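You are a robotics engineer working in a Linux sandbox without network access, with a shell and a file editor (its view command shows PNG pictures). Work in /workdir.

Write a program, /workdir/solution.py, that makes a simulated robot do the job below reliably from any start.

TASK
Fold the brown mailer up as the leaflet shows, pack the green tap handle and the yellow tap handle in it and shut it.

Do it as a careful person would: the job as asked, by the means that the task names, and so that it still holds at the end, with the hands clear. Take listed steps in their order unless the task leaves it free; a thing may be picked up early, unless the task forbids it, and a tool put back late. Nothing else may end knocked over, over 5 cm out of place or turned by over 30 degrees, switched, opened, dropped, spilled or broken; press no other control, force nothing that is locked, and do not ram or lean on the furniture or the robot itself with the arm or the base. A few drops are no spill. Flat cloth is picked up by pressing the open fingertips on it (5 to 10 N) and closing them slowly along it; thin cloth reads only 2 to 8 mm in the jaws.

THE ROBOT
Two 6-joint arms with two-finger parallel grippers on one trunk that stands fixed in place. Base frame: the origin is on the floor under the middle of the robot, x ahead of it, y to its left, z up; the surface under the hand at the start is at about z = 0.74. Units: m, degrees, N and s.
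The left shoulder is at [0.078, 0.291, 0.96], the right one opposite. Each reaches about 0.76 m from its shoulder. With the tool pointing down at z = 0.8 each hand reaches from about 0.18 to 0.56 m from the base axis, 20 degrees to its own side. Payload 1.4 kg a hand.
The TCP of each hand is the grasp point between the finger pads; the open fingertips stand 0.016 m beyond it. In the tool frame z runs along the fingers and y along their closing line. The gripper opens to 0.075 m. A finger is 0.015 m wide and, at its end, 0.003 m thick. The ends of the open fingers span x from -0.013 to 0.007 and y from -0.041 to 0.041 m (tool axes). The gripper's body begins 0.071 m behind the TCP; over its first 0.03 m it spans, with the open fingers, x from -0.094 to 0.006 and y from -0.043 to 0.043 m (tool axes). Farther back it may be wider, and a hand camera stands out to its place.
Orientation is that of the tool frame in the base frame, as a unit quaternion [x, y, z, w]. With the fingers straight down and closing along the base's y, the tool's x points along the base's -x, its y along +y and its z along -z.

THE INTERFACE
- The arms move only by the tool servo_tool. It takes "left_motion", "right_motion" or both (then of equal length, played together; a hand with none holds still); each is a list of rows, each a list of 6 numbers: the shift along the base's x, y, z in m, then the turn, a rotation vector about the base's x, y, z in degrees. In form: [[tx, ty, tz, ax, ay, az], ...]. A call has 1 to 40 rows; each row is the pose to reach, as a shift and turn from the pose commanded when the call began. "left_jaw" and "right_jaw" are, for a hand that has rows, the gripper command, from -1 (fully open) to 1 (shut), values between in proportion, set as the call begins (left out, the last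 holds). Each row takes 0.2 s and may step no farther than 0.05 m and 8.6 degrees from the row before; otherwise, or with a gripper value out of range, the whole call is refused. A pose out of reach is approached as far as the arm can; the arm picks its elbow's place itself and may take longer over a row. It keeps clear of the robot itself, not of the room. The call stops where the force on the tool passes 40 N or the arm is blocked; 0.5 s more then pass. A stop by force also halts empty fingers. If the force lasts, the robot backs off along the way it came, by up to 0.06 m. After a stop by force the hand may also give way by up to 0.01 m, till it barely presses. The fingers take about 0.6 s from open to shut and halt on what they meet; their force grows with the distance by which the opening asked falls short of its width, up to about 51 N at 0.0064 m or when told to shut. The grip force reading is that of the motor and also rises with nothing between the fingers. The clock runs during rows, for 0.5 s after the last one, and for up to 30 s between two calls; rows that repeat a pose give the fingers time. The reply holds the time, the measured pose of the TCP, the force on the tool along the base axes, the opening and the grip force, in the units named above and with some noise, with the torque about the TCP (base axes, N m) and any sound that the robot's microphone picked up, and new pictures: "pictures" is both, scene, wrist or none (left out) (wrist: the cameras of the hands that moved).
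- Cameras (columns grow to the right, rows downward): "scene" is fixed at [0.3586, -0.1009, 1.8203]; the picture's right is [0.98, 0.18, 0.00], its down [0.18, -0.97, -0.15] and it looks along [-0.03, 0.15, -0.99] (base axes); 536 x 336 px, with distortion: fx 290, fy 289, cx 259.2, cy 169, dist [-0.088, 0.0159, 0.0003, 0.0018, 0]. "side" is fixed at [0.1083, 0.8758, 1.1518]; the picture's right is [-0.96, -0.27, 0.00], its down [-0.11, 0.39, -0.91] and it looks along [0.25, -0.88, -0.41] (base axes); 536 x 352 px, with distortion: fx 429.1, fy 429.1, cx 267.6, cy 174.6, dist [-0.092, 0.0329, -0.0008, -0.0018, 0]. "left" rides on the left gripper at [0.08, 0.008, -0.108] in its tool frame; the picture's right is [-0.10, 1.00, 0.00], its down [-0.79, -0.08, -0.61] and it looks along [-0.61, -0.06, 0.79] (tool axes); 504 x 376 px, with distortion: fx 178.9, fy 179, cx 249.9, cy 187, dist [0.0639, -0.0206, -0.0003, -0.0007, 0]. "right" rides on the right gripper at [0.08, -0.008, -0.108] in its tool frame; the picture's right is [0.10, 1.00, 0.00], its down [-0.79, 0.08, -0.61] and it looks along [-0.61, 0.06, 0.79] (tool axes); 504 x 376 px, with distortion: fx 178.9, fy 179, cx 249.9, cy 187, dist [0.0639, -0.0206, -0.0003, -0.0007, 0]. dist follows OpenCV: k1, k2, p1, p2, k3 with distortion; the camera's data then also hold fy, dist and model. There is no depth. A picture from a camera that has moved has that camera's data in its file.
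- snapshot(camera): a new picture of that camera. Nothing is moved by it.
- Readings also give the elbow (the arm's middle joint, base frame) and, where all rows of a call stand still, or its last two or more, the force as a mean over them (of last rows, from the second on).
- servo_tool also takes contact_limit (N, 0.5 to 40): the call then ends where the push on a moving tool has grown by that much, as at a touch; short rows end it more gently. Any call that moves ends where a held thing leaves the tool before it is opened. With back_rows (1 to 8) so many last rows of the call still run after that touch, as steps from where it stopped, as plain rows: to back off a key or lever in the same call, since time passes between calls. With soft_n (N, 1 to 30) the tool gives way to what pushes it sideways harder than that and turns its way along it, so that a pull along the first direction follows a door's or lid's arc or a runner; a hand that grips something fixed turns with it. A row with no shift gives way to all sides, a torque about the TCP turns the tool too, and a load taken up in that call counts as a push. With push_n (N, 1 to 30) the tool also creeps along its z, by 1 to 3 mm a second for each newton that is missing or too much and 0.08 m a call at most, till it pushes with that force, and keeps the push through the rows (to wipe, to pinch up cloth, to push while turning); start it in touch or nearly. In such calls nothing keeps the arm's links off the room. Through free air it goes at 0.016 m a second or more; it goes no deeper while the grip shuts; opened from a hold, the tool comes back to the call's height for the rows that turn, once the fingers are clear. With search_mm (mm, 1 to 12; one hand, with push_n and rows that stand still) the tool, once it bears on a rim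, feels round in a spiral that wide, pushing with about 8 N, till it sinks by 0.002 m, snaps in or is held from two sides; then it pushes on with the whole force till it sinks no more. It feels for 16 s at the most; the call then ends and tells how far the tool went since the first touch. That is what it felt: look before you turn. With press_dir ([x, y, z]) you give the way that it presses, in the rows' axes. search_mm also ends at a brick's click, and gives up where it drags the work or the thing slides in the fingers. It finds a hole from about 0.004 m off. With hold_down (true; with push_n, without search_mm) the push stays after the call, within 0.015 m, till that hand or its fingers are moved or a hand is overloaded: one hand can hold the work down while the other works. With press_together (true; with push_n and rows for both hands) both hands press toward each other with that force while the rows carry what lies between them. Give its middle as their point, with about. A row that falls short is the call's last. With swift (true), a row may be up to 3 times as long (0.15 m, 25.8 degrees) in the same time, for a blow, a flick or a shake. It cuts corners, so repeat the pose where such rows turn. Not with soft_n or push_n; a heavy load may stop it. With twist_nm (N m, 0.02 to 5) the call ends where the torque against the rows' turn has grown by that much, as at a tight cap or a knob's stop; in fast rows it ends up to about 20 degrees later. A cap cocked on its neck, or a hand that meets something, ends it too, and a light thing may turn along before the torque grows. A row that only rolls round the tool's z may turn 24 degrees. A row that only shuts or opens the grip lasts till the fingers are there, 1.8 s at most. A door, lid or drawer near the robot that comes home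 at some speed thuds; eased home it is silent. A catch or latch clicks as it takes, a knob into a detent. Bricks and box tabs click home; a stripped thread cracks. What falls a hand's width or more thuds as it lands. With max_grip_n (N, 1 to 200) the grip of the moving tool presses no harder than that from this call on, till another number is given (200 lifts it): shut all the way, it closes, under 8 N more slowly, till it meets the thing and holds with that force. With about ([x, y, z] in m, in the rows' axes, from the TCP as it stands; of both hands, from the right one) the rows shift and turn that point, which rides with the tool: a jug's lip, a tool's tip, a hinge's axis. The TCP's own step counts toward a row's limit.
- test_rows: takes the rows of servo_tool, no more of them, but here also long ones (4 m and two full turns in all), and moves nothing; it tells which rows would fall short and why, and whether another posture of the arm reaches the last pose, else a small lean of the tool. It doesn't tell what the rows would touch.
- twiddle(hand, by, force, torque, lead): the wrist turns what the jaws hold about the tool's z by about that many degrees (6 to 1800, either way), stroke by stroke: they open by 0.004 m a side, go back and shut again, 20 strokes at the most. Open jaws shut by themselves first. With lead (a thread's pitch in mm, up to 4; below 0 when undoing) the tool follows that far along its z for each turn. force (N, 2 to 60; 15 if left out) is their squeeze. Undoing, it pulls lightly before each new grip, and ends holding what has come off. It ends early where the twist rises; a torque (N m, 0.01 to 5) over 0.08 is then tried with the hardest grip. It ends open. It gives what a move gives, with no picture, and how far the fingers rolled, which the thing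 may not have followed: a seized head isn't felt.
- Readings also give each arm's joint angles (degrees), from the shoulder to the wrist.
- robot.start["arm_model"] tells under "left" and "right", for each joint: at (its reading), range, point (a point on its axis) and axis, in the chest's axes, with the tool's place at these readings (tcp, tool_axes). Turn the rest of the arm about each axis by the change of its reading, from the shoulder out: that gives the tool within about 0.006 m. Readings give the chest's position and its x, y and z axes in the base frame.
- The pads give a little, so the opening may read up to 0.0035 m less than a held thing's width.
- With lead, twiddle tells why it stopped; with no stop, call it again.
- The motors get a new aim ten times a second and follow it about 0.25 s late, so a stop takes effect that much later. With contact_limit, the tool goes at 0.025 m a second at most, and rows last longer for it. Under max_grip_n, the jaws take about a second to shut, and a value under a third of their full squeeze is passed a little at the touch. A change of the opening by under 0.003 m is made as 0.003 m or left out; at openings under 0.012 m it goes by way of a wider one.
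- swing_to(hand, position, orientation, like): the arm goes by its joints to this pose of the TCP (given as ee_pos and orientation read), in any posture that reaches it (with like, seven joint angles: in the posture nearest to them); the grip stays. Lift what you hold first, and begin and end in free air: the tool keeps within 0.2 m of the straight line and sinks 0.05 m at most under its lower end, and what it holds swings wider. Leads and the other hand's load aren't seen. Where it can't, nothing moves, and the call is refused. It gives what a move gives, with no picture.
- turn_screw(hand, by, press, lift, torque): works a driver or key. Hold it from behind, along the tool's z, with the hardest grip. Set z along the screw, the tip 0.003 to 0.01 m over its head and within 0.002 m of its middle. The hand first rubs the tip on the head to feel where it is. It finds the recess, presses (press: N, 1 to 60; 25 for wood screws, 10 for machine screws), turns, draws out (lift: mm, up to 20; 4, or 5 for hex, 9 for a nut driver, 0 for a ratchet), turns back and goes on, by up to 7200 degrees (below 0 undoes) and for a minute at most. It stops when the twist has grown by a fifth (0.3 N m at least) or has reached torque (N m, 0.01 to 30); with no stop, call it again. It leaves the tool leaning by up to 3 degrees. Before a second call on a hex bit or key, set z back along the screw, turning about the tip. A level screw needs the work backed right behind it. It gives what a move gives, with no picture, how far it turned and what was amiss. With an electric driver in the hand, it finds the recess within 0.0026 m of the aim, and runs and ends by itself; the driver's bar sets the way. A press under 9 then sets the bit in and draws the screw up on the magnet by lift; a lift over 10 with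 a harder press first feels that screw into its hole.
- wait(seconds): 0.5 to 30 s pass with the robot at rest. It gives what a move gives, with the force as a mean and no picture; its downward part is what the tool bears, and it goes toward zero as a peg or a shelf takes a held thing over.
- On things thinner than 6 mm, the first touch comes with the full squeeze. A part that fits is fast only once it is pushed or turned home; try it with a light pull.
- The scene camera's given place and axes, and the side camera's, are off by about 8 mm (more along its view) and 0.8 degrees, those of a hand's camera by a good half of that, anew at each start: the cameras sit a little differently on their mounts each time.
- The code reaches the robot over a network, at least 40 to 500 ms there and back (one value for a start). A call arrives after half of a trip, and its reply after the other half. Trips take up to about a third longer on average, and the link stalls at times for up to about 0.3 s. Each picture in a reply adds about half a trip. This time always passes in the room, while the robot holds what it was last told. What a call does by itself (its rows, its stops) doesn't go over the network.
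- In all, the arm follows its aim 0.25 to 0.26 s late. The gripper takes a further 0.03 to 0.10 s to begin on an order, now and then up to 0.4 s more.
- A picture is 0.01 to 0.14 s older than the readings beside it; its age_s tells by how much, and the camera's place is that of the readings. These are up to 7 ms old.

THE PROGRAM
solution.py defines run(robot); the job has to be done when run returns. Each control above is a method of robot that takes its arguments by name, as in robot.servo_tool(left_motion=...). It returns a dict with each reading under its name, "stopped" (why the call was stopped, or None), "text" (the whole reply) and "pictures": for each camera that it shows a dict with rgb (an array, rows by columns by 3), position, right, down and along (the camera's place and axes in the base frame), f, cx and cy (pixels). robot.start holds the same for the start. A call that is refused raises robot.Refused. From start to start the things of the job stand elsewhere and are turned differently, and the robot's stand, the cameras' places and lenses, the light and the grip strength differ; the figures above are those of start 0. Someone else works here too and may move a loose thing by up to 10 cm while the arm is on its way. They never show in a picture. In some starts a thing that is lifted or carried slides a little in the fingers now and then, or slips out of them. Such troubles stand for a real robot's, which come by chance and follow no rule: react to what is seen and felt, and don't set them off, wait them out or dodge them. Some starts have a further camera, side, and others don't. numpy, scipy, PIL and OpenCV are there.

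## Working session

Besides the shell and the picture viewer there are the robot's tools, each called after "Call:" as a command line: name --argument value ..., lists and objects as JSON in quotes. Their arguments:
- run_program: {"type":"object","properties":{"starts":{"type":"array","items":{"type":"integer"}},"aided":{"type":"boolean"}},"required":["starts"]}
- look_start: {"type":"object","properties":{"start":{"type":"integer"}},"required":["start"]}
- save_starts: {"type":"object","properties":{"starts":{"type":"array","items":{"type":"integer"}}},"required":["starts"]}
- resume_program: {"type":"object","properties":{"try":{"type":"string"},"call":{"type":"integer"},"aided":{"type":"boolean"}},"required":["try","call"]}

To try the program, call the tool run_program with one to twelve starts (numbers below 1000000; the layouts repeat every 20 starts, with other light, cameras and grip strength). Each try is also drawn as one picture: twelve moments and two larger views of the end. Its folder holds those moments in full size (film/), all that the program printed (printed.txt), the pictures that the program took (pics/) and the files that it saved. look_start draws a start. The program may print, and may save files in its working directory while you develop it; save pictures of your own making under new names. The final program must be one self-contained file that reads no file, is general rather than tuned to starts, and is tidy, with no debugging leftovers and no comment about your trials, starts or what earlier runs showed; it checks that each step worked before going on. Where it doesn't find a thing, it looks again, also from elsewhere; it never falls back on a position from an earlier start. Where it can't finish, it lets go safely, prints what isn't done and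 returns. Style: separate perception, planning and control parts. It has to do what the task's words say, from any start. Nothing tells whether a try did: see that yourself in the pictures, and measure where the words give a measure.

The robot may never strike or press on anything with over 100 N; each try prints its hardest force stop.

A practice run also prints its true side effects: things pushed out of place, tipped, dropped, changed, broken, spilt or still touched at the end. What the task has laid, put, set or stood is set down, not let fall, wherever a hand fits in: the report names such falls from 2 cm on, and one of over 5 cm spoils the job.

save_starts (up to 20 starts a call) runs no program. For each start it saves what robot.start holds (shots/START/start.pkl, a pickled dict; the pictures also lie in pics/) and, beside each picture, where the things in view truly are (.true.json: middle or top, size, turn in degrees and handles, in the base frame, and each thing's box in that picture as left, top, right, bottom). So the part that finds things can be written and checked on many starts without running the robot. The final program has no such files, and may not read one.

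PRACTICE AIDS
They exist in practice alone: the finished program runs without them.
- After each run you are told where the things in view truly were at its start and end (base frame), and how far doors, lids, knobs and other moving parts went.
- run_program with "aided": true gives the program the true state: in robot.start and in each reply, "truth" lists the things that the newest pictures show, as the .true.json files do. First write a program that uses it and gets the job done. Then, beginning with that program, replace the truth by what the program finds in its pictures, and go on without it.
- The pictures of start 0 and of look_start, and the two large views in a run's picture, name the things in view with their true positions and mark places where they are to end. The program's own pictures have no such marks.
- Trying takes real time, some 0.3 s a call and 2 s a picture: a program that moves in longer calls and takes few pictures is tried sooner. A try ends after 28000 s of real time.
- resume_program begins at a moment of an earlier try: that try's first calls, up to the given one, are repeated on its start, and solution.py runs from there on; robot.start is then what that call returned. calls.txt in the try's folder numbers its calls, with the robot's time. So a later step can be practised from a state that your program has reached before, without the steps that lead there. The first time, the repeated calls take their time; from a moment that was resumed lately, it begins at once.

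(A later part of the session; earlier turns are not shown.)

Call:
run_program --starts '[512,513,514,515,516,517,518,519,526,527,530,533]' --aided true

```text
start 512: the program ran to its end; ended at 1579 s after 935 calls; force stops 0; side effects: none; picture: runs/117_start512/film.png
truly, at the start (base frame, m): brown mailer middle [0.321, 0.099, 0.741], turned -74.0 degrees; green tap handle middle [0.396, 0.378, 0.749], turned -58.0 degrees; brown mailer inside top [0.325, 0.1, 0.743], turned -74.0 degrees; yellow tap handle middle [0.466, -0.211, 0.749], turned 132.0 degrees; brown mailer right front ear middle [0.278, -0.041, 0.741], turned to -0.0 degrees (shut 90.0, open 0.0); brown mailer right outer wall middle [0.359, -0.03, 0.741], turned to -0.0 degrees (shut 90.0, open 0.0); brown mailer right wall top middle [0.368, -0.062, 0.741], turned to -0.0 degrees (shut 90.0, open 0.0); brown mailer right inner wall middle [0.377, -0.094, 0.741], turned to -0.0 degrees (shut 90.0, open 0.0); brown mailer left outer wall middle [0.284, 0.228, 0.741], turned to -0.0 degrees (shut 90.0, open 0.0); brown mailer front wall middle [0.243, 0.076, 0.741], turned to 0.0 degrees (shut 90.0, open 0.0); brown mailer left wall top middle [0.274, 0.26, 0.741], turned to -0.0 degrees (shut 90.0, open 0.0); brown mailer left back ear middle [0.364, 0.239, 0.741], turned to 0.0 degrees (shut 90.0, open 0.0); brown mailer left inner wall middle [0.265, 0.292, 0.741], turned to -0.0 degrees (shut 90.0, open 0.0); brown mailer left front ear middle [0.21, 0.194, 0.741], turned to -0.0 degrees (shut 90.0, open 0.0); brown mailer right back ear middle [0.433, 0.004, 0.741], turned to 0.0 degrees (shut 90.0, open 0.0); brown mailer left lid wing middle [0.445, 0.254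, 0.741], turned to 0.0 degrees (shut 90.0, open 0.0)
truly, at the end (base frame, m): brown mailer middle [0.357, -0.011, 0.741], turned -90.0 degrees; green tap handle middle [0.379, -0.012, 0.752], turned -90.0 degrees; brown mailer inside top [0.361, -0.011, 0.743], turned -90.0 degrees; yellow tap handle middle [0.341, -0.009, 0.752], turned -94.0 degrees
truly, parts that move: brown mailer right front ear turns from 90 (shut) to 0 (open) degrees: -0 at the start, -11.1 to 166.3 on the way, 89.4 at the end; brown mailer right outer wall turns from 90 (shut) to 0 (open) degrees: -0 at the start, -0 to 90.4 on the way, 89.5 at the end; brown mailer right wall top turns from 90 (shut) to 0 (open) degrees: -0 at the start, -0.1 to 99.6 on the way, 90 at the end; brown mailer right inner wall turns from 90 (shut) to 0 (open) degrees: -0 at the start, -0.5 to 111.5 on the way, 89.4 at the end; brown mailer left outer wall turns from 90 (shut) to 0 (open) degrees: -0 at the start, -0 to 90.4 on the way, 89.5 at the end; brown mailer front wall turns from 90 (shut) to 0 (open) degrees: 0 at the start, 0 to 140.3 on the way, 89.2 at the end; brown mailer left wall top turns from 90 (shut) to 0 (open) degrees: -0 at the start, -0.1 to 99.3 on the way, 90.6 at the end; brown mailer left back ear turns from 90 (shut) to 0 (open) degrees: 0 at the start, -31 to 165.8 on the way, 89.5 at the end
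END t 1579.4

start 513: the program ran to its end; ended at 1607 s after 949 calls; force stops 0; side effects: none; picture: runs/117_start513/film.png
truly, at the start (base frame, m): brown mailer middle [0.284, -0.03, 0.741], turned -73.0 degrees; green tap handle middle [0.496, 0.196, 0.749], turned 1.0 degrees; brown mailer inside top [0.288, -0.029, 0.743], turned -73.0 degrees; yellow tap handle middle [0.412, -0.34, 0.749], turned 77.0 degrees; brown mailer right inner wall middle [0.344, -0.222, 0.741], turned to -0.0 degrees (shut 90.0, open 0.0); brown mailer right wall top middle [0.334, -0.19, 0.741], turned to -0.0 degrees (shut 90.0, open 0.0); brown mailer right outer wall middle [0.324, -0.158, 0.741], turned to -0.0 degrees (shut 90.0, open 0.0); brown mailer right front ear middle [0.244, -0.171, 0.741], turned to -0.0 degrees (shut 90.0, open 0.0); brown mailer right back ear middle [0.397, -0.123, 0.741], turned to 0.0 degrees (shut 90.0, open 0.0); brown mailer right lid wing middle [0.473, -0.091, 0.741], turned to 0.0 degrees (shut 90.0, open 0.0); brown mailer front wall middle [0.206, -0.055, 0.741], turned to 0.0 degrees (shut 90.0, open 0.0); brown mailer back wall middle [0.362, -0.006, 0.741], turned to -0.0 degrees (shut 90.0, open 0.0); brown mailer lid middle [0.439, 0.019, 0.741], turned to -0.0 degrees (shut 90.0, open 0.0); brown mailer left inner wall middle [0.224, 0.161, 0.741], turned to -0.0 degrees (shut 90.0, open 0.0); brown mailer left lid wing middle [0.405, 0.128, 0.741], turned to 0.0 degrees (shut 90.0, open 0.0); brown mailer left front ear middle [0.17, 0.063, 0.741], turned to -0.0 degrees (shut 90.0, open 0.0)
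truly, at the end (base frame, m): brown mailer middle [0.363, -0.011, 0.741], turned -91.0 degrees; green tap handle middle [0.383, -0.014, 0.752], turned -91.0 degrees; brown mailer inside top [0.367, -0.011, 0.743], turned -91.0 degrees; yellow tap handle middle [0.343, -0.015, 0.752], turned 88.0 degrees
truly, parts that move: brown mailer right inner wall turns from 90 (shut) to 0 (open) degrees: -0 at the start, -0.4 to 110.4 on the way, 87.5 at the end; brown mailer right wall top turns from 90 (shut) to 0 (open) degrees: -0 at the start, -0.1 to 99.9 on the way, 91.8 at the end; brown mailer right outer wall turns from 90 (shut) to 0 (open) degrees: -0 at the start, -0 to 90.4 on the way, 89.6 at the end; brown mailer right front ear turns from 90 (shut) to 0 (open) degrees: -0 at the start, -9.2 to 168.6 on the way, 89.4 at the end; brown mailer right back ear turns from 90 (shut) to 0 (open) degrees: 0 at the start, -26.5 to 163 on the way, 89.5 at the end; brown mailer right lid wing turns from 90 (shut) to 0 (open) degrees: 0 at the start, 0 to 172 on the way, 93.4 at the end; brown mailer front wall turns from 90 (shut) to 0 (open) degrees: 0 at the start, 0 to 139.4 on the way, 89.2 at the end; brown mailer back wall turns from 90 (shut) to 0 (open) degrees: -0 at the start, -0 to 146.1 on the way, 91.2 at the end
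END t 1606.9

start 514: the program ran to its end; ended at 1827 s after 905 calls; force stops 0; side effects: none; picture: runs/117_start514/film.png
truly, at the start (base frame, m): brown mailer middle [0.44, -0.005, 0.741], turned -91.0 degrees; green tap handle middle [0.519, 0.356, 0.749], turned -148.0 degrees; brown mailer inside top [0.444, -0.005, 0.743], turned -91.0 degrees; yellow tap handle middle [0.611, -0.375, 0.749], turned 21.0 degrees; brown mailer left front ear middle [0.361, 0.119, 0.741], turned to -0.0 degrees (shut 90.0, open 0.0); brown mailer left outer wall middle [0.442, 0.129, 0.741], turned to -0.0 degrees (shut 90.0, open 0.0); brown mailer left wall top middle [0.443, 0.163, 0.741], turned to -0.0 degrees (shut 90.0, open 0.0); brown mailer front wall middle [0.358, -0.003, 0.741], turned to 0.0 degrees (shut 90.0, open 0.0); brown mailer left inner wall middle [0.443, 0.196, 0.741], turned to -0.0 degrees (shut 90.0, open 0.0); brown mailer left back ear middle [0.522, 0.116, 0.741], turned to 0.0 degrees (shut 90.0, open 0.0); brown mailer back wall middle [0.522, -0.006, 0.741], turned to -0.0 degrees (shut 90.0, open 0.0); brown mailer right front ear middle [0.357, -0.126, 0.741], turned to -0.0 degrees (shut 90.0, open 0.0); brown mailer left lid wing middle [0.604, 0.107, 0.741], turned to 0.0 degrees (shut 90.0, open 0.0); brown mailer right outer wall middle [0.437, -0.139, 0.741], turned to -0.0 degrees (shut 90.0, open 0.0); brown mailer lid middle [0.602, -0.008, 0.741], turned to -0.0 degrees (shut 90.0, open 0.0); brown mailer right wall top middle [0.437, -0.173, 0.741], turned to -0.0 degrees (shut 90.0, open 0.0)
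truly, at the end (base frame, m): brown mailer middle [0.376, 0.001, 0.741], turned -88.0 degrees; green tap handle middle [0.406, 0.001, 0.752], turned 95.0 degrees; brown mailer inside top [0.38, 0.001, 0.743], turned -88.0 degrees; yellow tap handle middle [0.357, -0.004, 0.752], turned 90.0 degrees
truly, parts that move: brown mailer left front ear turns from 90 (shut) to 0 (open) degrees: -0 at the start, -6.5 to 168.2 on the way, 89.4 at the end; brown mailer left outer wall turns from 90 (shut) to 0 (open) degrees: -0 at the start, -0 to 90.4 on the way, 89.5 at the end; brown mailer left wall top turns from 90 (shut) to 0 (open) degrees: -0 at the start, -0.1 to 99.7 on the way, 90.4 at the end; brown mailer front wall turns from 90 (shut) to 0 (open) degrees: 0 at the start, 0 to 138.1 on the way, 89.2 at the end; brown mailer left inner wall turns from 90 (shut) to 0 (open) degrees: -0 at the start, -0.8 to 111.1 on the way, 88.9 at the end; brown mailer left back ear turns from 90 (shut) to 0 (open) degrees: 0 at the start, -32.6 to 166.2 on the way, 89.5 at the end; brown mailer back wall turns from 90 (shut) to 0 (open) degrees: -0 at the start, -0 to 148.2 on the way, 91.2 at the end; brown mailer right front ear turns from 90 (shut) to 0 (open) degrees: -0 at the start, -6.5 to 171.7 on the way, 89.4 at the end
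END t 1826.7

start 515: the program ran to its end; ended at 1773 s after 1028 calls; force stops 1, the hardest at 40 N; side effects: none; picture: runs/117_start515/film.png
truly, at the start (base frame, m): brown mailer middle [0.286, 0.115, 0.741], turned -98.0 degrees; green tap handle middle [0.249, 0.39, 0.749], turned 36.0 degrees; brown mailer inside top [0.29, 0.115, 0.743], turned -98.0 degrees; yellow tap handle middle [0.413, -0.214, 0.749], turned 37.0 degrees; brown mailer right outer wall middle [0.266, -0.017, 0.741], turned to -0.0 degrees (shut 90.0, open 0.0); brown mailer left outer wall middle [0.306, 0.248, 0.741], turned to -0.0 degrees (shut 90.0, open 0.0); brown mailer right wall top middle [0.261, -0.051, 0.741], turned to -0.0 degrees (shut 90.0, open 0.0); brown mailer left wall top middle [0.311, 0.281, 0.741], turned to -0.0 degrees (shut 90.0, open 0.0); brown mailer right inner wall middle [0.256, -0.083, 0.741], turned to -0.0 degrees (shut 90.0, open 0.0); brown mailer left back ear middle [0.384, 0.225, 0.741], turned to 0.0 degrees (shut 90.0, open 0.0); brown mailer right back ear middle [0.348, -0.018, 0.741], turned to 0.0 degrees (shut 90.0, open 0.0); brown mailer left inner wall middle [0.315, 0.314, 0.741], turned to -0.0 degrees (shut 90.0, open 0.0); brown mailer right front ear middle [0.188, 0.006, 0.741], turned to -0.0 degrees (shut 90.0, open 0.0); brown mailer left front ear middle [0.224, 0.248, 0.741], turned to -0.0 degrees (shut 90.0, open 0.0); brown mailer back wall middle [0.367, 0.103, 0.741], turned to -0.0 degrees (shut 90.0, open 0.0); brown mailer left lid wing middle [0.463, 0.205, 0.741], turned to 0.0 degrees (shut 90.0, open 0.0)
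truly, at the end (base frame, m): brown mailer middle [0.366, -0.003, 0.741], turned -89.0 degrees; green tap handle middle [0.384, 0.0, 0.752], turned -91.0 degrees; brown mailer inside top [0.37, -0.003, 0.743], turned -89.0 degrees; yellow tap handle middle [0.347, -0.005, 0.752], turned 89.0 degrees
truly, parts that move: brown mailer right outer wall turns from 90 (shut) to 0 (open) degrees: -0 at the start, -0 to 90.4 on the way, 89.5 at the end; brown mailer left outer wall turns from 90 (shut) to 0 (open) degrees: -0 at the start, -0 to 90.5 on the way, 89.5 at the end; brown mailer right wall top turns from 90 (shut) to 0 (open) degrees: -0 at the start, -0.1 to 100.1 on the way, 89.7 at the end; brown mailer left wall top turns from 90 (shut) to 0 (open) degrees: -0 at the start, -0.1 to 99.3 on the way, 91.5 at the end; brown mailer right inner wall turns from 90 (shut) to 0 (open) degrees: -0 at the start, -0.5 to 111.2 on the way, 89.6 at the end; brown mailer left back ear turns from 90 (shut) to 0 (open) degrees: 0 at the start, -31.2 to 168.8 on the way, 89.5 at the end; brown mailer right back ear turns from 90 (shut) to 0 (open) degrees: 0 at the start, -31.2 to 163.8 on the way, 89.5 at the end; brown mailer left inner wall turns from 90 (shut) to 0 (open) degrees: -0 at the start, -0.3 to 109.4 on the way, 87.8 at the end
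Try 1 to raise the front wall: a move ended early: stopped in row 5 (right hand): the force on the tool passed
END t 1772.8

start 516: the program ran to its end; ended at 1642 s after 953 calls; force stops 0; side effects: none; picture: runs/117_start516/film.png
truly, at the start (base frame, m): brown mailer middle [0.263, -0.123, 0.741], turned -111.0 degrees; green tap handle middle [0.317, 0.249, 0.749], turned 105.0 degrees; brown mailer inside top [0.267, -0.124, 0.743], turned -111.0 degrees; yellow tap handle middle [0.434, -0.56, 0.749], turned 90.0 degrees; brown mailer right back ear middle [0.294, -0.266, 0.741], turned to 0.0 degrees (shut 90.0, open 0.0); brown mailer right wall top middle [0.202, -0.279, 0.741], turned to -0.0 degrees (shut 90.0, open 0.0); brown mailer right outer wall middle [0.215, -0.248, 0.741], turned to -0.0 degrees (shut 90.0, open 0.0); brown mailer right inner wall middle [0.191, -0.31, 0.741], turned to -0.0 degrees (shut 90.0, open 0.0); brown mailer right lid wing middle [0.373, -0.288, 0.741], turned to 0.0 degrees (shut 90.0, open 0.0); brown mailer right front ear middle [0.144, -0.208, 0.741], turned to -0.0 degrees (shut 90.0, open 0.0); brown mailer back wall middle [0.339, -0.152, 0.741], turned to -0.0 degrees (shut 90.0, open 0.0); brown mailer lid middle [0.414, -0.181, 0.741], turned to -0.0 degrees (shut 90.0, open 0.0); brown mailer front wall middle [0.187, -0.093, 0.741], turned to 0.0 degrees (shut 90.0, open 0.0); brown mailer tuck flap middle [0.486, -0.209, 0.741], turned to -0.0 degrees (shut 90.0, open 0.0); brown mailer left back ear middle [0.382, -0.038, 0.741], turned to 0.0 degrees (shut 90.0, open 0.0); brown mailer left lid wing middle [0.456, -0.075, 0.741], turned to 0.0 degrees (shut 90.0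, open 0.0)
truly, at the end (base frame, m): brown mailer middle [0.367, -0.001, 0.741], turned -89.0 degrees; green tap handle middle [0.388, 0.004, 0.752], turned -89.0 degrees; brown mailer inside top [0.371, -0.001, 0.743], turned -89.0 degrees; yellow tap handle middle [0.348, -0.002, 0.752], turned -89.0 degrees
truly, parts that move: brown mailer right back ear turns from 90 (shut) to 0 (open) degrees: 0 at the start, -26.2 to 163.6 on the way, 89.5 at the end; brown mailer right wall top turns from 90 (shut) to 0 (open) degrees: -0 at the start, -0.1 to 98.4 on the way, 90.1 at the end; brown mailer right outer wall turns from 90 (shut) to 0 (open) degrees: -0 at the start, -0 to 90.4 on the way, 89.5 at the end; brown mailer right inner wall turns from 90 (shut) to 0 (open) degrees: -0 at the start, -0.1 to 110.9 on the way, 89.2 at the end; brown mailer right lid wing turns from 90 (shut) to 0 (open) degrees: 0 at the start, -0.1 to 172 on the way, 94.5 at the end; brown mailer right front ear turns from 90 (shut) to 0 (open) degrees: -0 at the start, -5.4 to 163.9 on the way, 89.4 at the end; brown mailer back wall turns from 90 (shut) to 0 (open) degrees: -0 at the start, -0 to 146.1 on the way, 91.2 at the end; brown mailer lid turns from 90 (shut) to 0 (open) degrees: -0 at the start, -71.1 to 91.4 on the way, 91.4 at the end
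END t 1642.0

start 517: the program ran to its end; ended at 1586 s after 919 calls; force stops 0; side effects: none; picture: runs/117_start517/film.png
truly, at the start (base frame, m): brown mailer middle [0.306, -0.048, 0.741], turned -103.0 degrees; green tap handle middle [0.482, 0.299, 0.749], turned -139.0 degrees; brown mailer inside top [0.31, -0.049, 0.743], turned -103.0 degrees; yellow tap handle middle [0.392, -0.34, 0.749], turned 125.0 degrees; brown mailer right inner wall middle [0.261, -0.243, 0.741], turned to -0.0 degrees (shut 90.0, open 0.0); brown mailer right wall top middle [0.268, -0.211, 0.741], turned to -0.0 degrees (shut 90.0, open 0.0); brown mailer left inner wall middle [0.351, 0.148, 0.741], turned to -0.0 degrees (shut 90.0, open 0.0); brown mailer right back ear middle [0.357, -0.185, 0.741], turned to 0.0 degrees (shut 90.0, open 0.0); brown mailer right outer wall middle [0.276, -0.178, 0.741], turned to -0.0 degrees (shut 90.0, open 0.0); brown mailer left wall top middle [0.343, 0.116, 0.741], turned to -0.0 degrees (shut 90.0, open 0.0); brown mailer right lid wing middle [0.439, -0.195, 0.741], turned to 0.0 degrees (shut 90.0, open 0.0)
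truly, at the end (base frame, m): brown mailer middle [0.371, 0.004, 0.741], turned -89.0 degrees; green tap handle middle [0.402, -0.001, 0.752], turned 93.0 degrees; brown mailer inside top [0.375, 0.004, 0.743], turned -89.0 degrees; yellow tap handle middle [0.354, 0.001, 0.752], turned -90.0 degrees
truly, parts that move: brown mailer right inner wall turns from 90 (shut) to 0 (open) degrees: -0 at the start, -0.1 to 111.9 on the way, 88.4 at the end; brown mailer right wall top turns from 90 (shut) to 0 (open) degrees: -0 at the start, -0.1 to 100 on the way, 91 at the end; brown mailer left inner wall turns from 90 (shut) to 0 (open) degrees: -0 at the start, -0.7 to 110.9 on the way, 89.6 at the end; brown mailer right back ear turns from 90 (shut) to 0 (open) degrees: 0 at the start, -23 to 166 on the way, 89.5 at the end; brown mailer right outer wall turns from 90 (shut) to 0 (open) degrees: -0 at the start, -0 to 90.4 on the way, 89.5 at the end; brown mailer left wall top turns from 90 (shut) to 0 (open) degrees: -0 at the start, -0.1 to 99.6 on the way, 89.8 at the end; brown mailer right lid wing turns from 90 (shut) to 0 (open) degrees: 0 at the start, 0 to 172 on the way, 94.5 at the end; brown mailer right front ear turns from 90 (shut) to 0 (open) degrees: -0 at the start, -4.3 to 168.7 on the way, 89.4 at the end
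END t 1586.4

start 518: the program ran to its end; ended at 1746 s after 1027 calls; force stops 0; side effects: none; picture: runs/117_start518/film.png
truly, at the start (base frame, m): brown mailer middle [0.268, 0.075, 0.741], turned -101.0 degrees; green tap handle middle [0.434, 0.404, 0.749], turned -70.0 degrees; brown mailer inside top [0.272, 0.075, 0.743], turned -101.0 degrees; yellow tap handle middle [0.51, -0.147, 0.749], turned -11.0 degrees; brown mailer left wall top middle [0.301, 0.24, 0.741], turned to -0.0 degrees (shut 90.0, open 0.0); brown mailer left outer wall middle [0.294, 0.207, 0.741], turned to -0.0 degrees (shut 90.0, open 0.0); brown mailer left back ear middle [0.371, 0.18, 0.741], turned to 0.0 degrees (shut 90.0, open 0.0); brown mailer left inner wall middle [0.307, 0.272, 0.741], turned to -0.0 degrees (shut 90.0, open 0.0); brown mailer left front ear middle [0.213, 0.211, 0.741], turned to -0.0 degrees (shut 90.0, open 0.0); brown mailer left lid wing middle [0.45, 0.156, 0.741], turned to 0.0 degrees (shut 90.0, open 0.0); brown mailer back wall middle [0.349, 0.06, 0.741], turned to -0.0 degrees (shut 90.0, open 0.0); brown mailer front wall middle [0.188, 0.091, 0.741], turned to 0.0 degrees (shut 90.0, open 0.0); brown mailer lid middle [0.428, 0.044, 0.741], turned to -0.0 degrees (shut 90.0, open 0.0); brown mailer tuck flap middle [0.503, 0.029, 0.741], turned to -0.0 degrees (shut 90.0, open 0.0); brown mailer right back ear middle [0.324, -0.06, 0.741], turned to 0.0 degrees (shut 90.0, open 0.0); brown mailer right outer wall middle [0.242, -0.056, 0.741], turned to -0.0 degrees (shut 90.0, open 0.0)
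truly, at the end (base frame, m): brown mailer middle [0.357, 0.003, 0.741], turned -89.0 degrees; green tap handle middle [0.375, 0.005, 0.752], turned -90.0 degrees; brown mailer inside top [0.361, 0.003, 0.743], turned -89.0 degrees; yellow tap handle middle [0.337, 0.002, 0.752], turned 83.0 degrees
truly, parts that move: brown mailer left wall top turns from 90 (shut) to 0 (open) degrees: -0 at the start, -0 to 99.4 on the way, 91.8 at the end; brown mailer left outer wall turns from 90 (shut) to 0 (open) degrees: -0 at the start, -0 to 90.4 on the way, 89.6 at the end; brown mailer left back ear turns from 90 (shut) to 0 (open) degrees: 0 at the start, -30.9 to 168.3 on the way, 89.5 at the end; brown mailer left inner wall turns from 90 (shut) to 0 (open) degrees: -0 at the start, -0.7 to 111.3 on the way, 87.6 at the end; brown mailer left front ear turns from 90 (shut) to 0 (open) degrees: -0 at the start, -0.5 to 172 on the way, 89.4 at the end; brown mailer left lid wing turns from 90 (shut) to 0 (open) degrees: 0 at the start, 0 to 172 on the way, 93.8 at the end; brown mailer back wall turns from 90 (shut) to 0 (open) degrees: -0 at the start, -0 to 147.9 on the way, 91.2 at the end; brown mailer front wall turns from 90 (shut) to 0 (open) degrees: 0 at the start, 0 to 134.4 on the way, 89.2 at the end
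Try 1 to pack the handles: the green handle has slipped out of the fingers.
END t 1745.5

start 519: the program ran to its end; ended at 2056 s after 985 calls; force stops 0; side effects: none; picture: runs/117_start519/film.png
truly, at the start (base frame, m): brown mailer middle [0.262, -0.103, 0.741], turned -102.0 degrees; green tap handle middle [0.48, 0.138, 0.749], turned 78.0 degrees; brown mailer inside top [0.266, -0.104, 0.743], turned -102.0 degrees; yellow tap handle middle [0.46, -0.391, 0.749], turned 98.0 degrees; brown mailer left outer wall middle [0.289, 0.028, 0.741], turned to -0.0 degrees (shut 90.0, open 0.0); brown mailer left wall top middle [0.296, 0.061, 0.741], turned to -0.0 degrees (shut 90.0, open 0.0); brown mailer right back ear middle [0.316, -0.24, 0.741], turned to 0.0 degrees (shut 90.0, open 0.0); brown mailer left front ear middle [0.208, 0.033, 0.741], turned to -0.0 degrees (shut 90.0, open 0.0); brown mailer left inner wall middle [0.302, 0.093, 0.741], turned to -0.0 degrees (shut 90.0, open 0.0); brown mailer right lid wing middle [0.398, -0.248, 0.741], turned to 0.0 degrees (shut 90.0, open 0.0); brown mailer left back ear middle [0.365, 0.0, 0.741], turned to 0.0 degrees (shut 90.0, open 0.0); brown mailer right outer wall middle [0.235, -0.235, 0.741], turned to -0.0 degrees (shut 90.0, open 0.0); brown mailer right wall top middle [0.228, -0.268, 0.741], turned to -0.0 degrees (shut 90.0, open 0.0); brown mailer right inner wall middle [0.221, -0.3, 0.741], turned to -0.0 degrees (shut 90.0, open 0.0); brown mailer front wall middle [0.182, -0.087, 0.741], turned to 0.0 degrees (shut 90.0, open 0.0); brown mailer back wall middle [0.342, -0.12, 0.741], turned to -0.0 degrees (shut 90.0, open 0.0)
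truly, at the end (base frame, m): brown mailer middle [0.359, 0.004, 0.741], turned -88.0 degrees; green tap handle middle [0.377, 0.004, 0.752], turned -88.0 degrees; brown mailer inside top [0.363, 0.004, 0.743], turned -88.0 degrees; yellow tap handle middle [0.338, -0.005, 0.752], turned 86.0 degrees
truly, parts that move: brown mailer left outer wall turns from 90 (shut) to 0 (open) degrees: -0 at the start, -0 to 90.4 on the way, 89.5 at the end; brown mailer left wall top turns from 90 (shut) to 0 (open) degrees: -0 at the start, -0.1 to 99.4 on the way, 90.3 at the end; brown mailer right back ear turns from 90 (shut) to 0 (open) degrees: 0 at the start, -26.7 to 163.1 on the way, 89.5 at the end; brown mailer left front ear turns from 90 (shut) to 0 (open) degrees: -0 at the start, -7.1 to 168.6 on the way, 89.4 at the end; brown mailer left inner wall turns from 90 (shut) to 0 (open) degrees: -0 at the start, -0.7 to 111.6 on the way, 89.1 at the end; brown mailer right lid wing turns from 90 (shut) to 0 (open) degrees: 0 at the start, 0 to 172 on the way, 96.2 at the end; brown mailer left back ear turns from 90 (shut) to 0 (open) degrees: 0 at the start, -26.7 to 165.9 on the way, 89.5 at the end; brown mailer right outer wall turns from 90 (shut) to 0 (open) degrees: -0 at the start, -0 to 90.4 on the way, 89.6 at the end
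END t 2055.6

start 526: the program ran to its end; ended at 1595 s after 932 calls; force stops 0; side effects: none; picture: runs/117_start526/film.png
truly, at the start (base frame, m): brown mailer middle [0.267, -0.107, 0.741], turned -93.0 degrees; green tap handle middle [0.508, 0.257, 0.749], turned 135.0 degrees; brown mailer inside top [0.271, -0.107, 0.743], turned -93.0 degrees; yellow tap handle middle [0.408, -0.404, 0.749], turned -19.0 degrees; brown mailer right inner wall middle [0.256, -0.307, 0.741], turned to -0.0 degrees (shut 90.0, open 0.0); brown mailer right wall top middle [0.258, -0.275, 0.741], turned to -0.0 degrees (shut 90.0, open 0.0); brown mailer right back ear middle [0.341, -0.234, 0.741], turned to 0.0 degrees (shut 90.0, open 0.0); brown mailer right outer wall middle [0.26, -0.241, 0.741], turned to -0.0 degrees (shut 90.0, open 0.0); brown mailer right lid wing middle [0.423, -0.23, 0.741], turned to 0.0 degrees (shut 90.0, open 0.0); brown mailer right front ear middle [0.18, -0.225, 0.741], turned to -0.0 degrees (shut 90.0, open 0.0); brown mailer back wall middle [0.35, -0.112, 0.741], turned to -0.0 degrees (shut 90.0, open 0.0); brown mailer lid middle [0.43, -0.116, 0.741], turned to -0.0 degrees (shut 90.0, open 0.0); brown mailer front wall middle [0.186, -0.102, 0.741], turned to 0.0 degrees (shut 90.0, open 0.0); brown mailer tuck flap middle [0.506, -0.12, 0.741], turned to -0.0 degrees (shut 90.0, open 0.0); brown mailer left back ear middle [0.355, 0.011, 0.741], turned to 0.0 degrees (shut 90.0, open 0.0); brown mailer left lid wing middle [0.436, -0.002, 0.741], turned to 0.0 degrees (shut 90.0, open 0.0)
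truly, at the end (base frame, m): brown mailer middle [0.367, -0.007, 0.741], turned -90.0 degrees; green tap handle middle [0.387, -0.011, 0.752], turned 89.0 degrees; brown mailer inside top [0.371, -0.007, 0.743], turned -90.0 degrees; yellow tap handle middle [0.35, -0.009, 0.752], turned 91.0 degrees
truly, parts that move: brown mailer right inner wall turns from 90 (shut) to 0 (open) degrees: -0 at the start, -0.8 to 111.1 on the way, 88.3 at the end; brown mailer right wall top turns from 90 (shut) to 0 (open) degrees: -0 at the start, -0.1 to 99.5 on the way, 91 at the end; brown mailer right back ear turns from 90 (shut) to 0 (open) degrees: 0 at the start, -25.1 to 163.6 on the way, 89.5 at the end; brown mailer right outer wall turns from 90 (shut) to 0 (open) degrees: -0 at the start, -0 to 90.4 on the way, 89.5 at the end; brown mailer right lid wing turns from 90 (shut) to 0 (open) degrees: 0 at the start, 0 to 172 on the way, 94.1 at the end; brown mailer right front ear turns from 90 (shut) to 0 (open) degrees: -0 at the start, -9.7 to 164.4 on the way, 89.4 at the end; brown mailer back wall turns from 90 (shut) to 0 (open) degrees: -0 at the start, -0 to 145.7 on the way, 91.2 at the end; brown mailer lid turns from 90 (shut) to 0 (open) degrees: -0 at the start, -70.7 to 91.4 on the way, 91.4 at the end
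END t 1594.9

start 527: the program ran to its end; ended at 1638 s after 930 calls; force stops 0; side effects: none; picture: runs/117_start527/film.png
truly, at the start (base frame, m): brown mailer middle [0.278, 0.008, 0.741], turned -64.0 degrees; green tap handle middle [0.486, 0.276, 0.749], turned -171.0 degrees; brown mailer inside top [0.282, 0.01, 0.743], turned -64.0 degrees; yellow tap handle middle [0.276, -0.399, 0.749], turned 7.0 degrees; brown mailer right inner wall middle [0.365, -0.173, 0.741], turned to -0.0 degrees (shut 90.0, open 0.0); brown mailer right wall top middle [0.351, -0.143, 0.741], turned to -0.0 degrees (shut 90.0, open 0.0); brown mailer back wall middle [0.352, 0.043, 0.741], turned to -0.0 degrees (shut 90.0, open 0.0); brown mailer left back ear middle [0.298, 0.153, 0.741], turned to 0.0 degrees (shut 90.0, open 0.0); brown mailer right outer wall middle [0.336, -0.113, 0.741], turned to -0.0 degrees (shut 90.0, open 0.0); brown mailer right front ear middle [0.259, -0.137, 0.741], turned to -0.0 degrees (shut 90.0, open 0.0); brown mailer lid middle [0.425, 0.078, 0.741], turned to -0.0 degrees (shut 90.0, open 0.0); brown mailer left lid wing middle [0.375, 0.181, 0.741], turned to 0.0 degrees (shut 90.0, open 0.0); brown mailer left outer wall middle [0.22, 0.129, 0.741], turned to -0.0 degrees (shut 90.0, open 0.0); brown mailer left wall top middle [0.206, 0.159, 0.741], turned to -0.0 degrees (shut 90.0, open 0.0); brown mailer right back ear middle [0.404, -0.068, 0.741], turned to 0.0 degrees (shut 90.0, open 0.0); brown mailer left inner wall middle [0.191, 0.189, 0.741], turned to -0.0 degrees (shut 90.0, open 0.0)
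truly, at the end (base frame, m): brown mailer middle [0.36, -0.001, 0.741], turned -89.0 degrees; green tap handle middle [0.38, -0.002, 0.752], turned 92.0 degrees; brown mailer inside top [0.364, -0.001, 0.743], turned -89.0 degrees; yellow tap handle middle [0.343, 0.002, 0.752], turned 94.0 degrees
truly, parts that move: brown mailer right inner wall turns from 90 (shut) to 0 (open) degrees: -0 at the start, -0.7 to 110.6 on the way, 89.1 at the end; brown mailer right wall top turns from 90 (shut) to 0 (open) degrees: -0 at the start, -0.1 to 99.7 on the way, 90.2 at the end; brown mailer back wall turns from 90 (shut) to 0 (open) degrees: -0 at the start, -0.1 to 145.1 on the way, 91.2 at the end; brown mailer left back ear turns from 90 (shut) to 0 (open) degrees: 0 at the start, -23.7 to 168.5 on the way, 89.5 at the end; brown mailer right outer wall turns from 90 (shut) to 0 (open) degrees: -0 at the start, -0 to 90.4 on the way, 89.5 at the end; brown mailer right front ear turns from 90 (shut) to 0 (open) degrees: -0 at the start, -6.9 to 164.8 on the way, 89.4 at the end; brown mailer lid turns from 90 (shut) to 0 (open) degrees: -0 at the start, -71.6 to 91.4 on the way, 91.4 at the end; brown mailer left lid wing turns from 90 (shut) to 0 (open) degrees: 0 at the start, 0 to 172 on the way, 94.7 at the end
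END t 1637.6

start 530: the program ran to its end; ended at 2358 s after 1245 calls; force stops 0; side effects: none; picture: runs/117_start530/film.png
truly, at the start (base frame, m): brown mailer middle [0.512, -0.14, 0.741], turned 118.0 degrees; green tap handle middle [0.699, 0.298, 0.749], turned -130.0 degrees; brown mailer inside top [0.508, -0.142, 0.743], turned 118.0 degrees; yellow tap handle middle [0.397, -0.43, 0.749], turned -70.0 degrees; brown mailer right inner wall middle [0.419, 0.038, 0.741], turned to -0.0 degrees (shut 90.0, open 0.0); brown mailer right back ear middle [0.384, -0.069, 0.741], turned to 0.0 degrees (shut 90.0, open 0.0); brown mailer right lid wing middle [0.315, -0.114, 0.741], turned to 0.0 degrees (shut 90.0, open 0.0); brown mailer right wall top middle [0.434, 0.009, 0.741], turned to -0.0 degrees (shut 90.0, open 0.0); brown mailer right outer wall middle [0.45, -0.021, 0.741], turned to -0.0 degrees (shut 90.0, open 0.0); brown mailer right front ear middle [0.527, 0.006, 0.741], turned to -0.0 degrees (shut 90.0, open 0.0); brown mailer lid middle [0.368, -0.215, 0.741], turned to -0.0 degrees (shut 90.0, open 0.0); brown mailer back wall middle [0.439, -0.178, 0.741], turned to -0.0 degrees (shut 90.0, open 0.0); brown mailer tuck flap middle [0.3, -0.251, 0.741], turned to -0.0 degrees (shut 90.0, open 0.0); brown mailer left lid wing middle [0.421, -0.316, 0.741], turned to 0.0 degrees (shut 90.0, open 0.0); brown mailer front wall middle [0.584, -0.102, 0.741], turned to 0.0 degrees (shut 90.0, open 0.0); brown mailer left back ear middle [0.497, -0.286, 0.741], turned to 0.0 degrees (shut 90.0, open 0.0)
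truly, at the end (base frame, m): brown mailer middle [0.37, -0.01, 0.741], turned -91.0 degrees; green tap handle middle [0.393, -0.01, 0.752], turned 89.0 degrees; brown mailer inside top [0.374, -0.01, 0.743], turned -91.0 degrees; yellow tap handle middle [0.355, -0.011, 0.752], turned 91.0 degrees
truly, parts that move: brown mailer right inner wall turns from 90 (shut) to 0 (open) degrees: -0 at the start, -0.8 to 111.3 on the way, 88.7 at the end; brown mailer right back ear turns from 90 (shut) to 0 (open) degrees: 0 at the start, -38.3 to 163.1 on the way, 89.5 at the end; brown mailer right lid wing turns from 90 (shut) to 0 (open) degrees: 0 at the start, 0 to 172 on the way, 95 at the end; brown mailer right wall top turns from 90 (shut) to 0 (open) degrees: -0 at the start, -0.1 to 99.5 on the way, 90.6 at the end; brown mailer right outer wall turns from 90 (shut) to 0 (open) degrees: -0 at the start, -0 to 90.4 on the way, 89.5 at the end; brown mailer right front ear turns from 90 (shut) to 0 (open) degrees: -0 at the start, -4.5 to 167.2 on the way, 89.4 at the end; brown mailer lid turns from 90 (shut) to 0 (open) degrees: -0 at the start, -77 to 91.5 on the way, 91.5 at the end; brown mailer back wall turns from 90 (shut) to 0 (open) degrees: -0 at the start, -0.1 to 149.3 on the way, 91.2 at the end
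Try 1 to lay the handles aside: the yellow handle has slipped out of the fingers.
Try 1 to pack the handles: the yellow handle has slipped out of the fingers.
END t 2358.0

start 533: the program ran to its end; ended at 1764 s after 961 calls; force stops 0; side effects: none; picture: runs/117_start533/film.png
truly, at the start (base frame, m): brown mailer middle [0.284, -0.03, 0.741], turned -73.0 degrees; green tap handle middle [0.496, 0.196, 0.749], turned 1.0 degrees; brown mailer inside top [0.288, -0.029, 0.743], turned -73.0 degrees; yellow tap handle middle [0.412, -0.34, 0.749], turned 77.0 degrees; brown mailer right outer wall middle [0.324, -0.158, 0.741], turned to -0.0 degrees (shut 90.0, open 0.0); brown mailer right wall top middle [0.334, -0.19, 0.741], turned to -0.0 degrees (shut 90.0, open 0.0); brown mailer right back ear middle [0.397, -0.123, 0.741], turned to 0.0 degrees (shut 90.0, open 0.0); brown mailer right inner wall middle [0.344, -0.222, 0.741], turned to -0.0 degrees (shut 90.0, open 0.0); brown mailer right front ear middle [0.244, -0.171, 0.741], turned to -0.0 degrees (shut 90.0, open 0.0); brown mailer right lid wing middle [0.473, -0.091, 0.741], turned to 0.0 degrees (shut 90.0, open 0.0); brown mailer back wall middle [0.362, -0.006, 0.741], turned to -0.0 degrees (shut 90.0, open 0.0); brown mailer front wall middle [0.206, -0.055, 0.741], turned to 0.0 degrees (shut 90.0, open 0.0); brown mailer lid middle [0.439, 0.019, 0.741], turned to -0.0 degrees (shut 90.0, open 0.0); brown mailer tuck flap middle [0.512, 0.042, 0.741], turned to -0.0 degrees (shut 90.0, open 0.0); brown mailer left back ear middle [0.324, 0.111, 0.741], turned to 0.0 degrees (shut 90.0, open 0.0); brown mailer left outer wall middle [0.244, 0.098,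 0.741], turned to -0.0 degrees (shut 90.0, open 0.0)
truly, at the end (base frame, m): brown mailer middle [0.367, -0.009, 0.741], turned -90.0 degrees; green tap handle middle [0.39, -0.009, 0.752], turned -89.0 degrees; brown mailer inside top [0.371, -0.009, 0.743], turned -90.0 degrees; yellow tap handle middle [0.349, -0.016, 0.752], turned 88.0 degrees
truly, parts that move: brown mailer right outer wall turns from 90 (shut) to 0 (open) degrees: -0 at the start, -0 to 90.4 on the way, 89.5 at the end; brown mailer right wall top turns from 90 (shut) to 0 (open) degrees: -0 at the start, -0.1 to 99.9 on the way, 90.6 at the end; brown mailer right back ear turns from 90 (shut) to 0 (open) degrees: 0 at the start, -28.5 to 164.9 on the way, 89.5 at the end; brown mailer right inner wall turns from 90 (shut) to 0 (open) degrees: -0 at the start, -0.1 to 112.5 on the way, 88.7 at the end; brown mailer right front ear turns from 90 (shut) to 0 (open) degrees: -0 at the start, -8.6 to 165.3 on the way, 89.4 at the end; brown mailer right lid wing turns from 90 (shut) to 0 (open) degrees: 0 at the start, 0 to 172 on the way, 94.8 at the end; brown mailer back wall turns from 90 (shut) to 0 (open) degrees: -0 at the start, -0 to 147.4 on the way, 91.1 at the end; brown mailer front wall turns from 90 (shut) to 0 (open) degrees: 0 at the start, 0 to 139.1 on the way, 89.2 at the end
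END t 1764.3
```

```bash
cd /workdir; ls; cat src/[1-5]*.py > solution.py; wc -l solution.py src/*; ls runs | tail -15; grep -n -i "force\|stop\|==" runs/117_start515/log.txt | head -60
```

```text
dev
mk.sh
pics
runs
shots
solution.py
src
src_bak_0030
start0
tab.py
v
  2614 solution.py
   224 src/10_geometry.py
   164 src/20_kinematics.py
   219 src/30_perception.py
    91 src/32_finding.py
    62 src/35_calibration.py
   186 src/37_tracking.py
    67 src/40_planning.py
    91 src/45_routes.py
   431 src/47_moves.py
   230 src/50_control.py
   195 src/55_bench.py
   654 src/58_job.py
  5228 total
114_start506
115_start418
116_start418
117_start512
117_start513
117_start514
117_start515
117_start516
117_start517
117_start518
117_start519
117_start526
117_start527
117_start530
117_start533
1:== 0 find the things and calibrate the arms call 0 t 0
3:== 1 lay the handles aside call 50 t 86
22:== 2 square the blank up call 104 t 153
29:== 3 crease the front and back walls call 213 t 372
37:== 4 raise the back wall call 281 t 506
39:== 5 fold the back ears in call 304 t 563
44:== 6 raise the front wall call 369 t 679
45:  STOP stopped in row 5 (right hand): the force on the tool passed its limit at 40 N (the readings are from
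46:Try 1 to raise the front wall: a move ended early: stopped in row 5 (right hand): the force on the tool passed its limit at 40 N (the readings are from after the stop); the commanded pose is now the measured one.
55:== 7 fold the front ears in call 489 t 902
60:== 8 roll the left wall in call 552 t 1018
70:== 9 roll the right wall in call 657 t 1192
80:== 10 pack the handles call 751 t 1348
105:== 11 fold the tuck flap call 826 t 1458
111:== 12 fold the wings call 863 t 1524
119:== 13 shut the lid call 949 t 1656
123:  STOP stopped in row 3 (right hand): the held thing left the tool; the commanded pose is now the measured 
```

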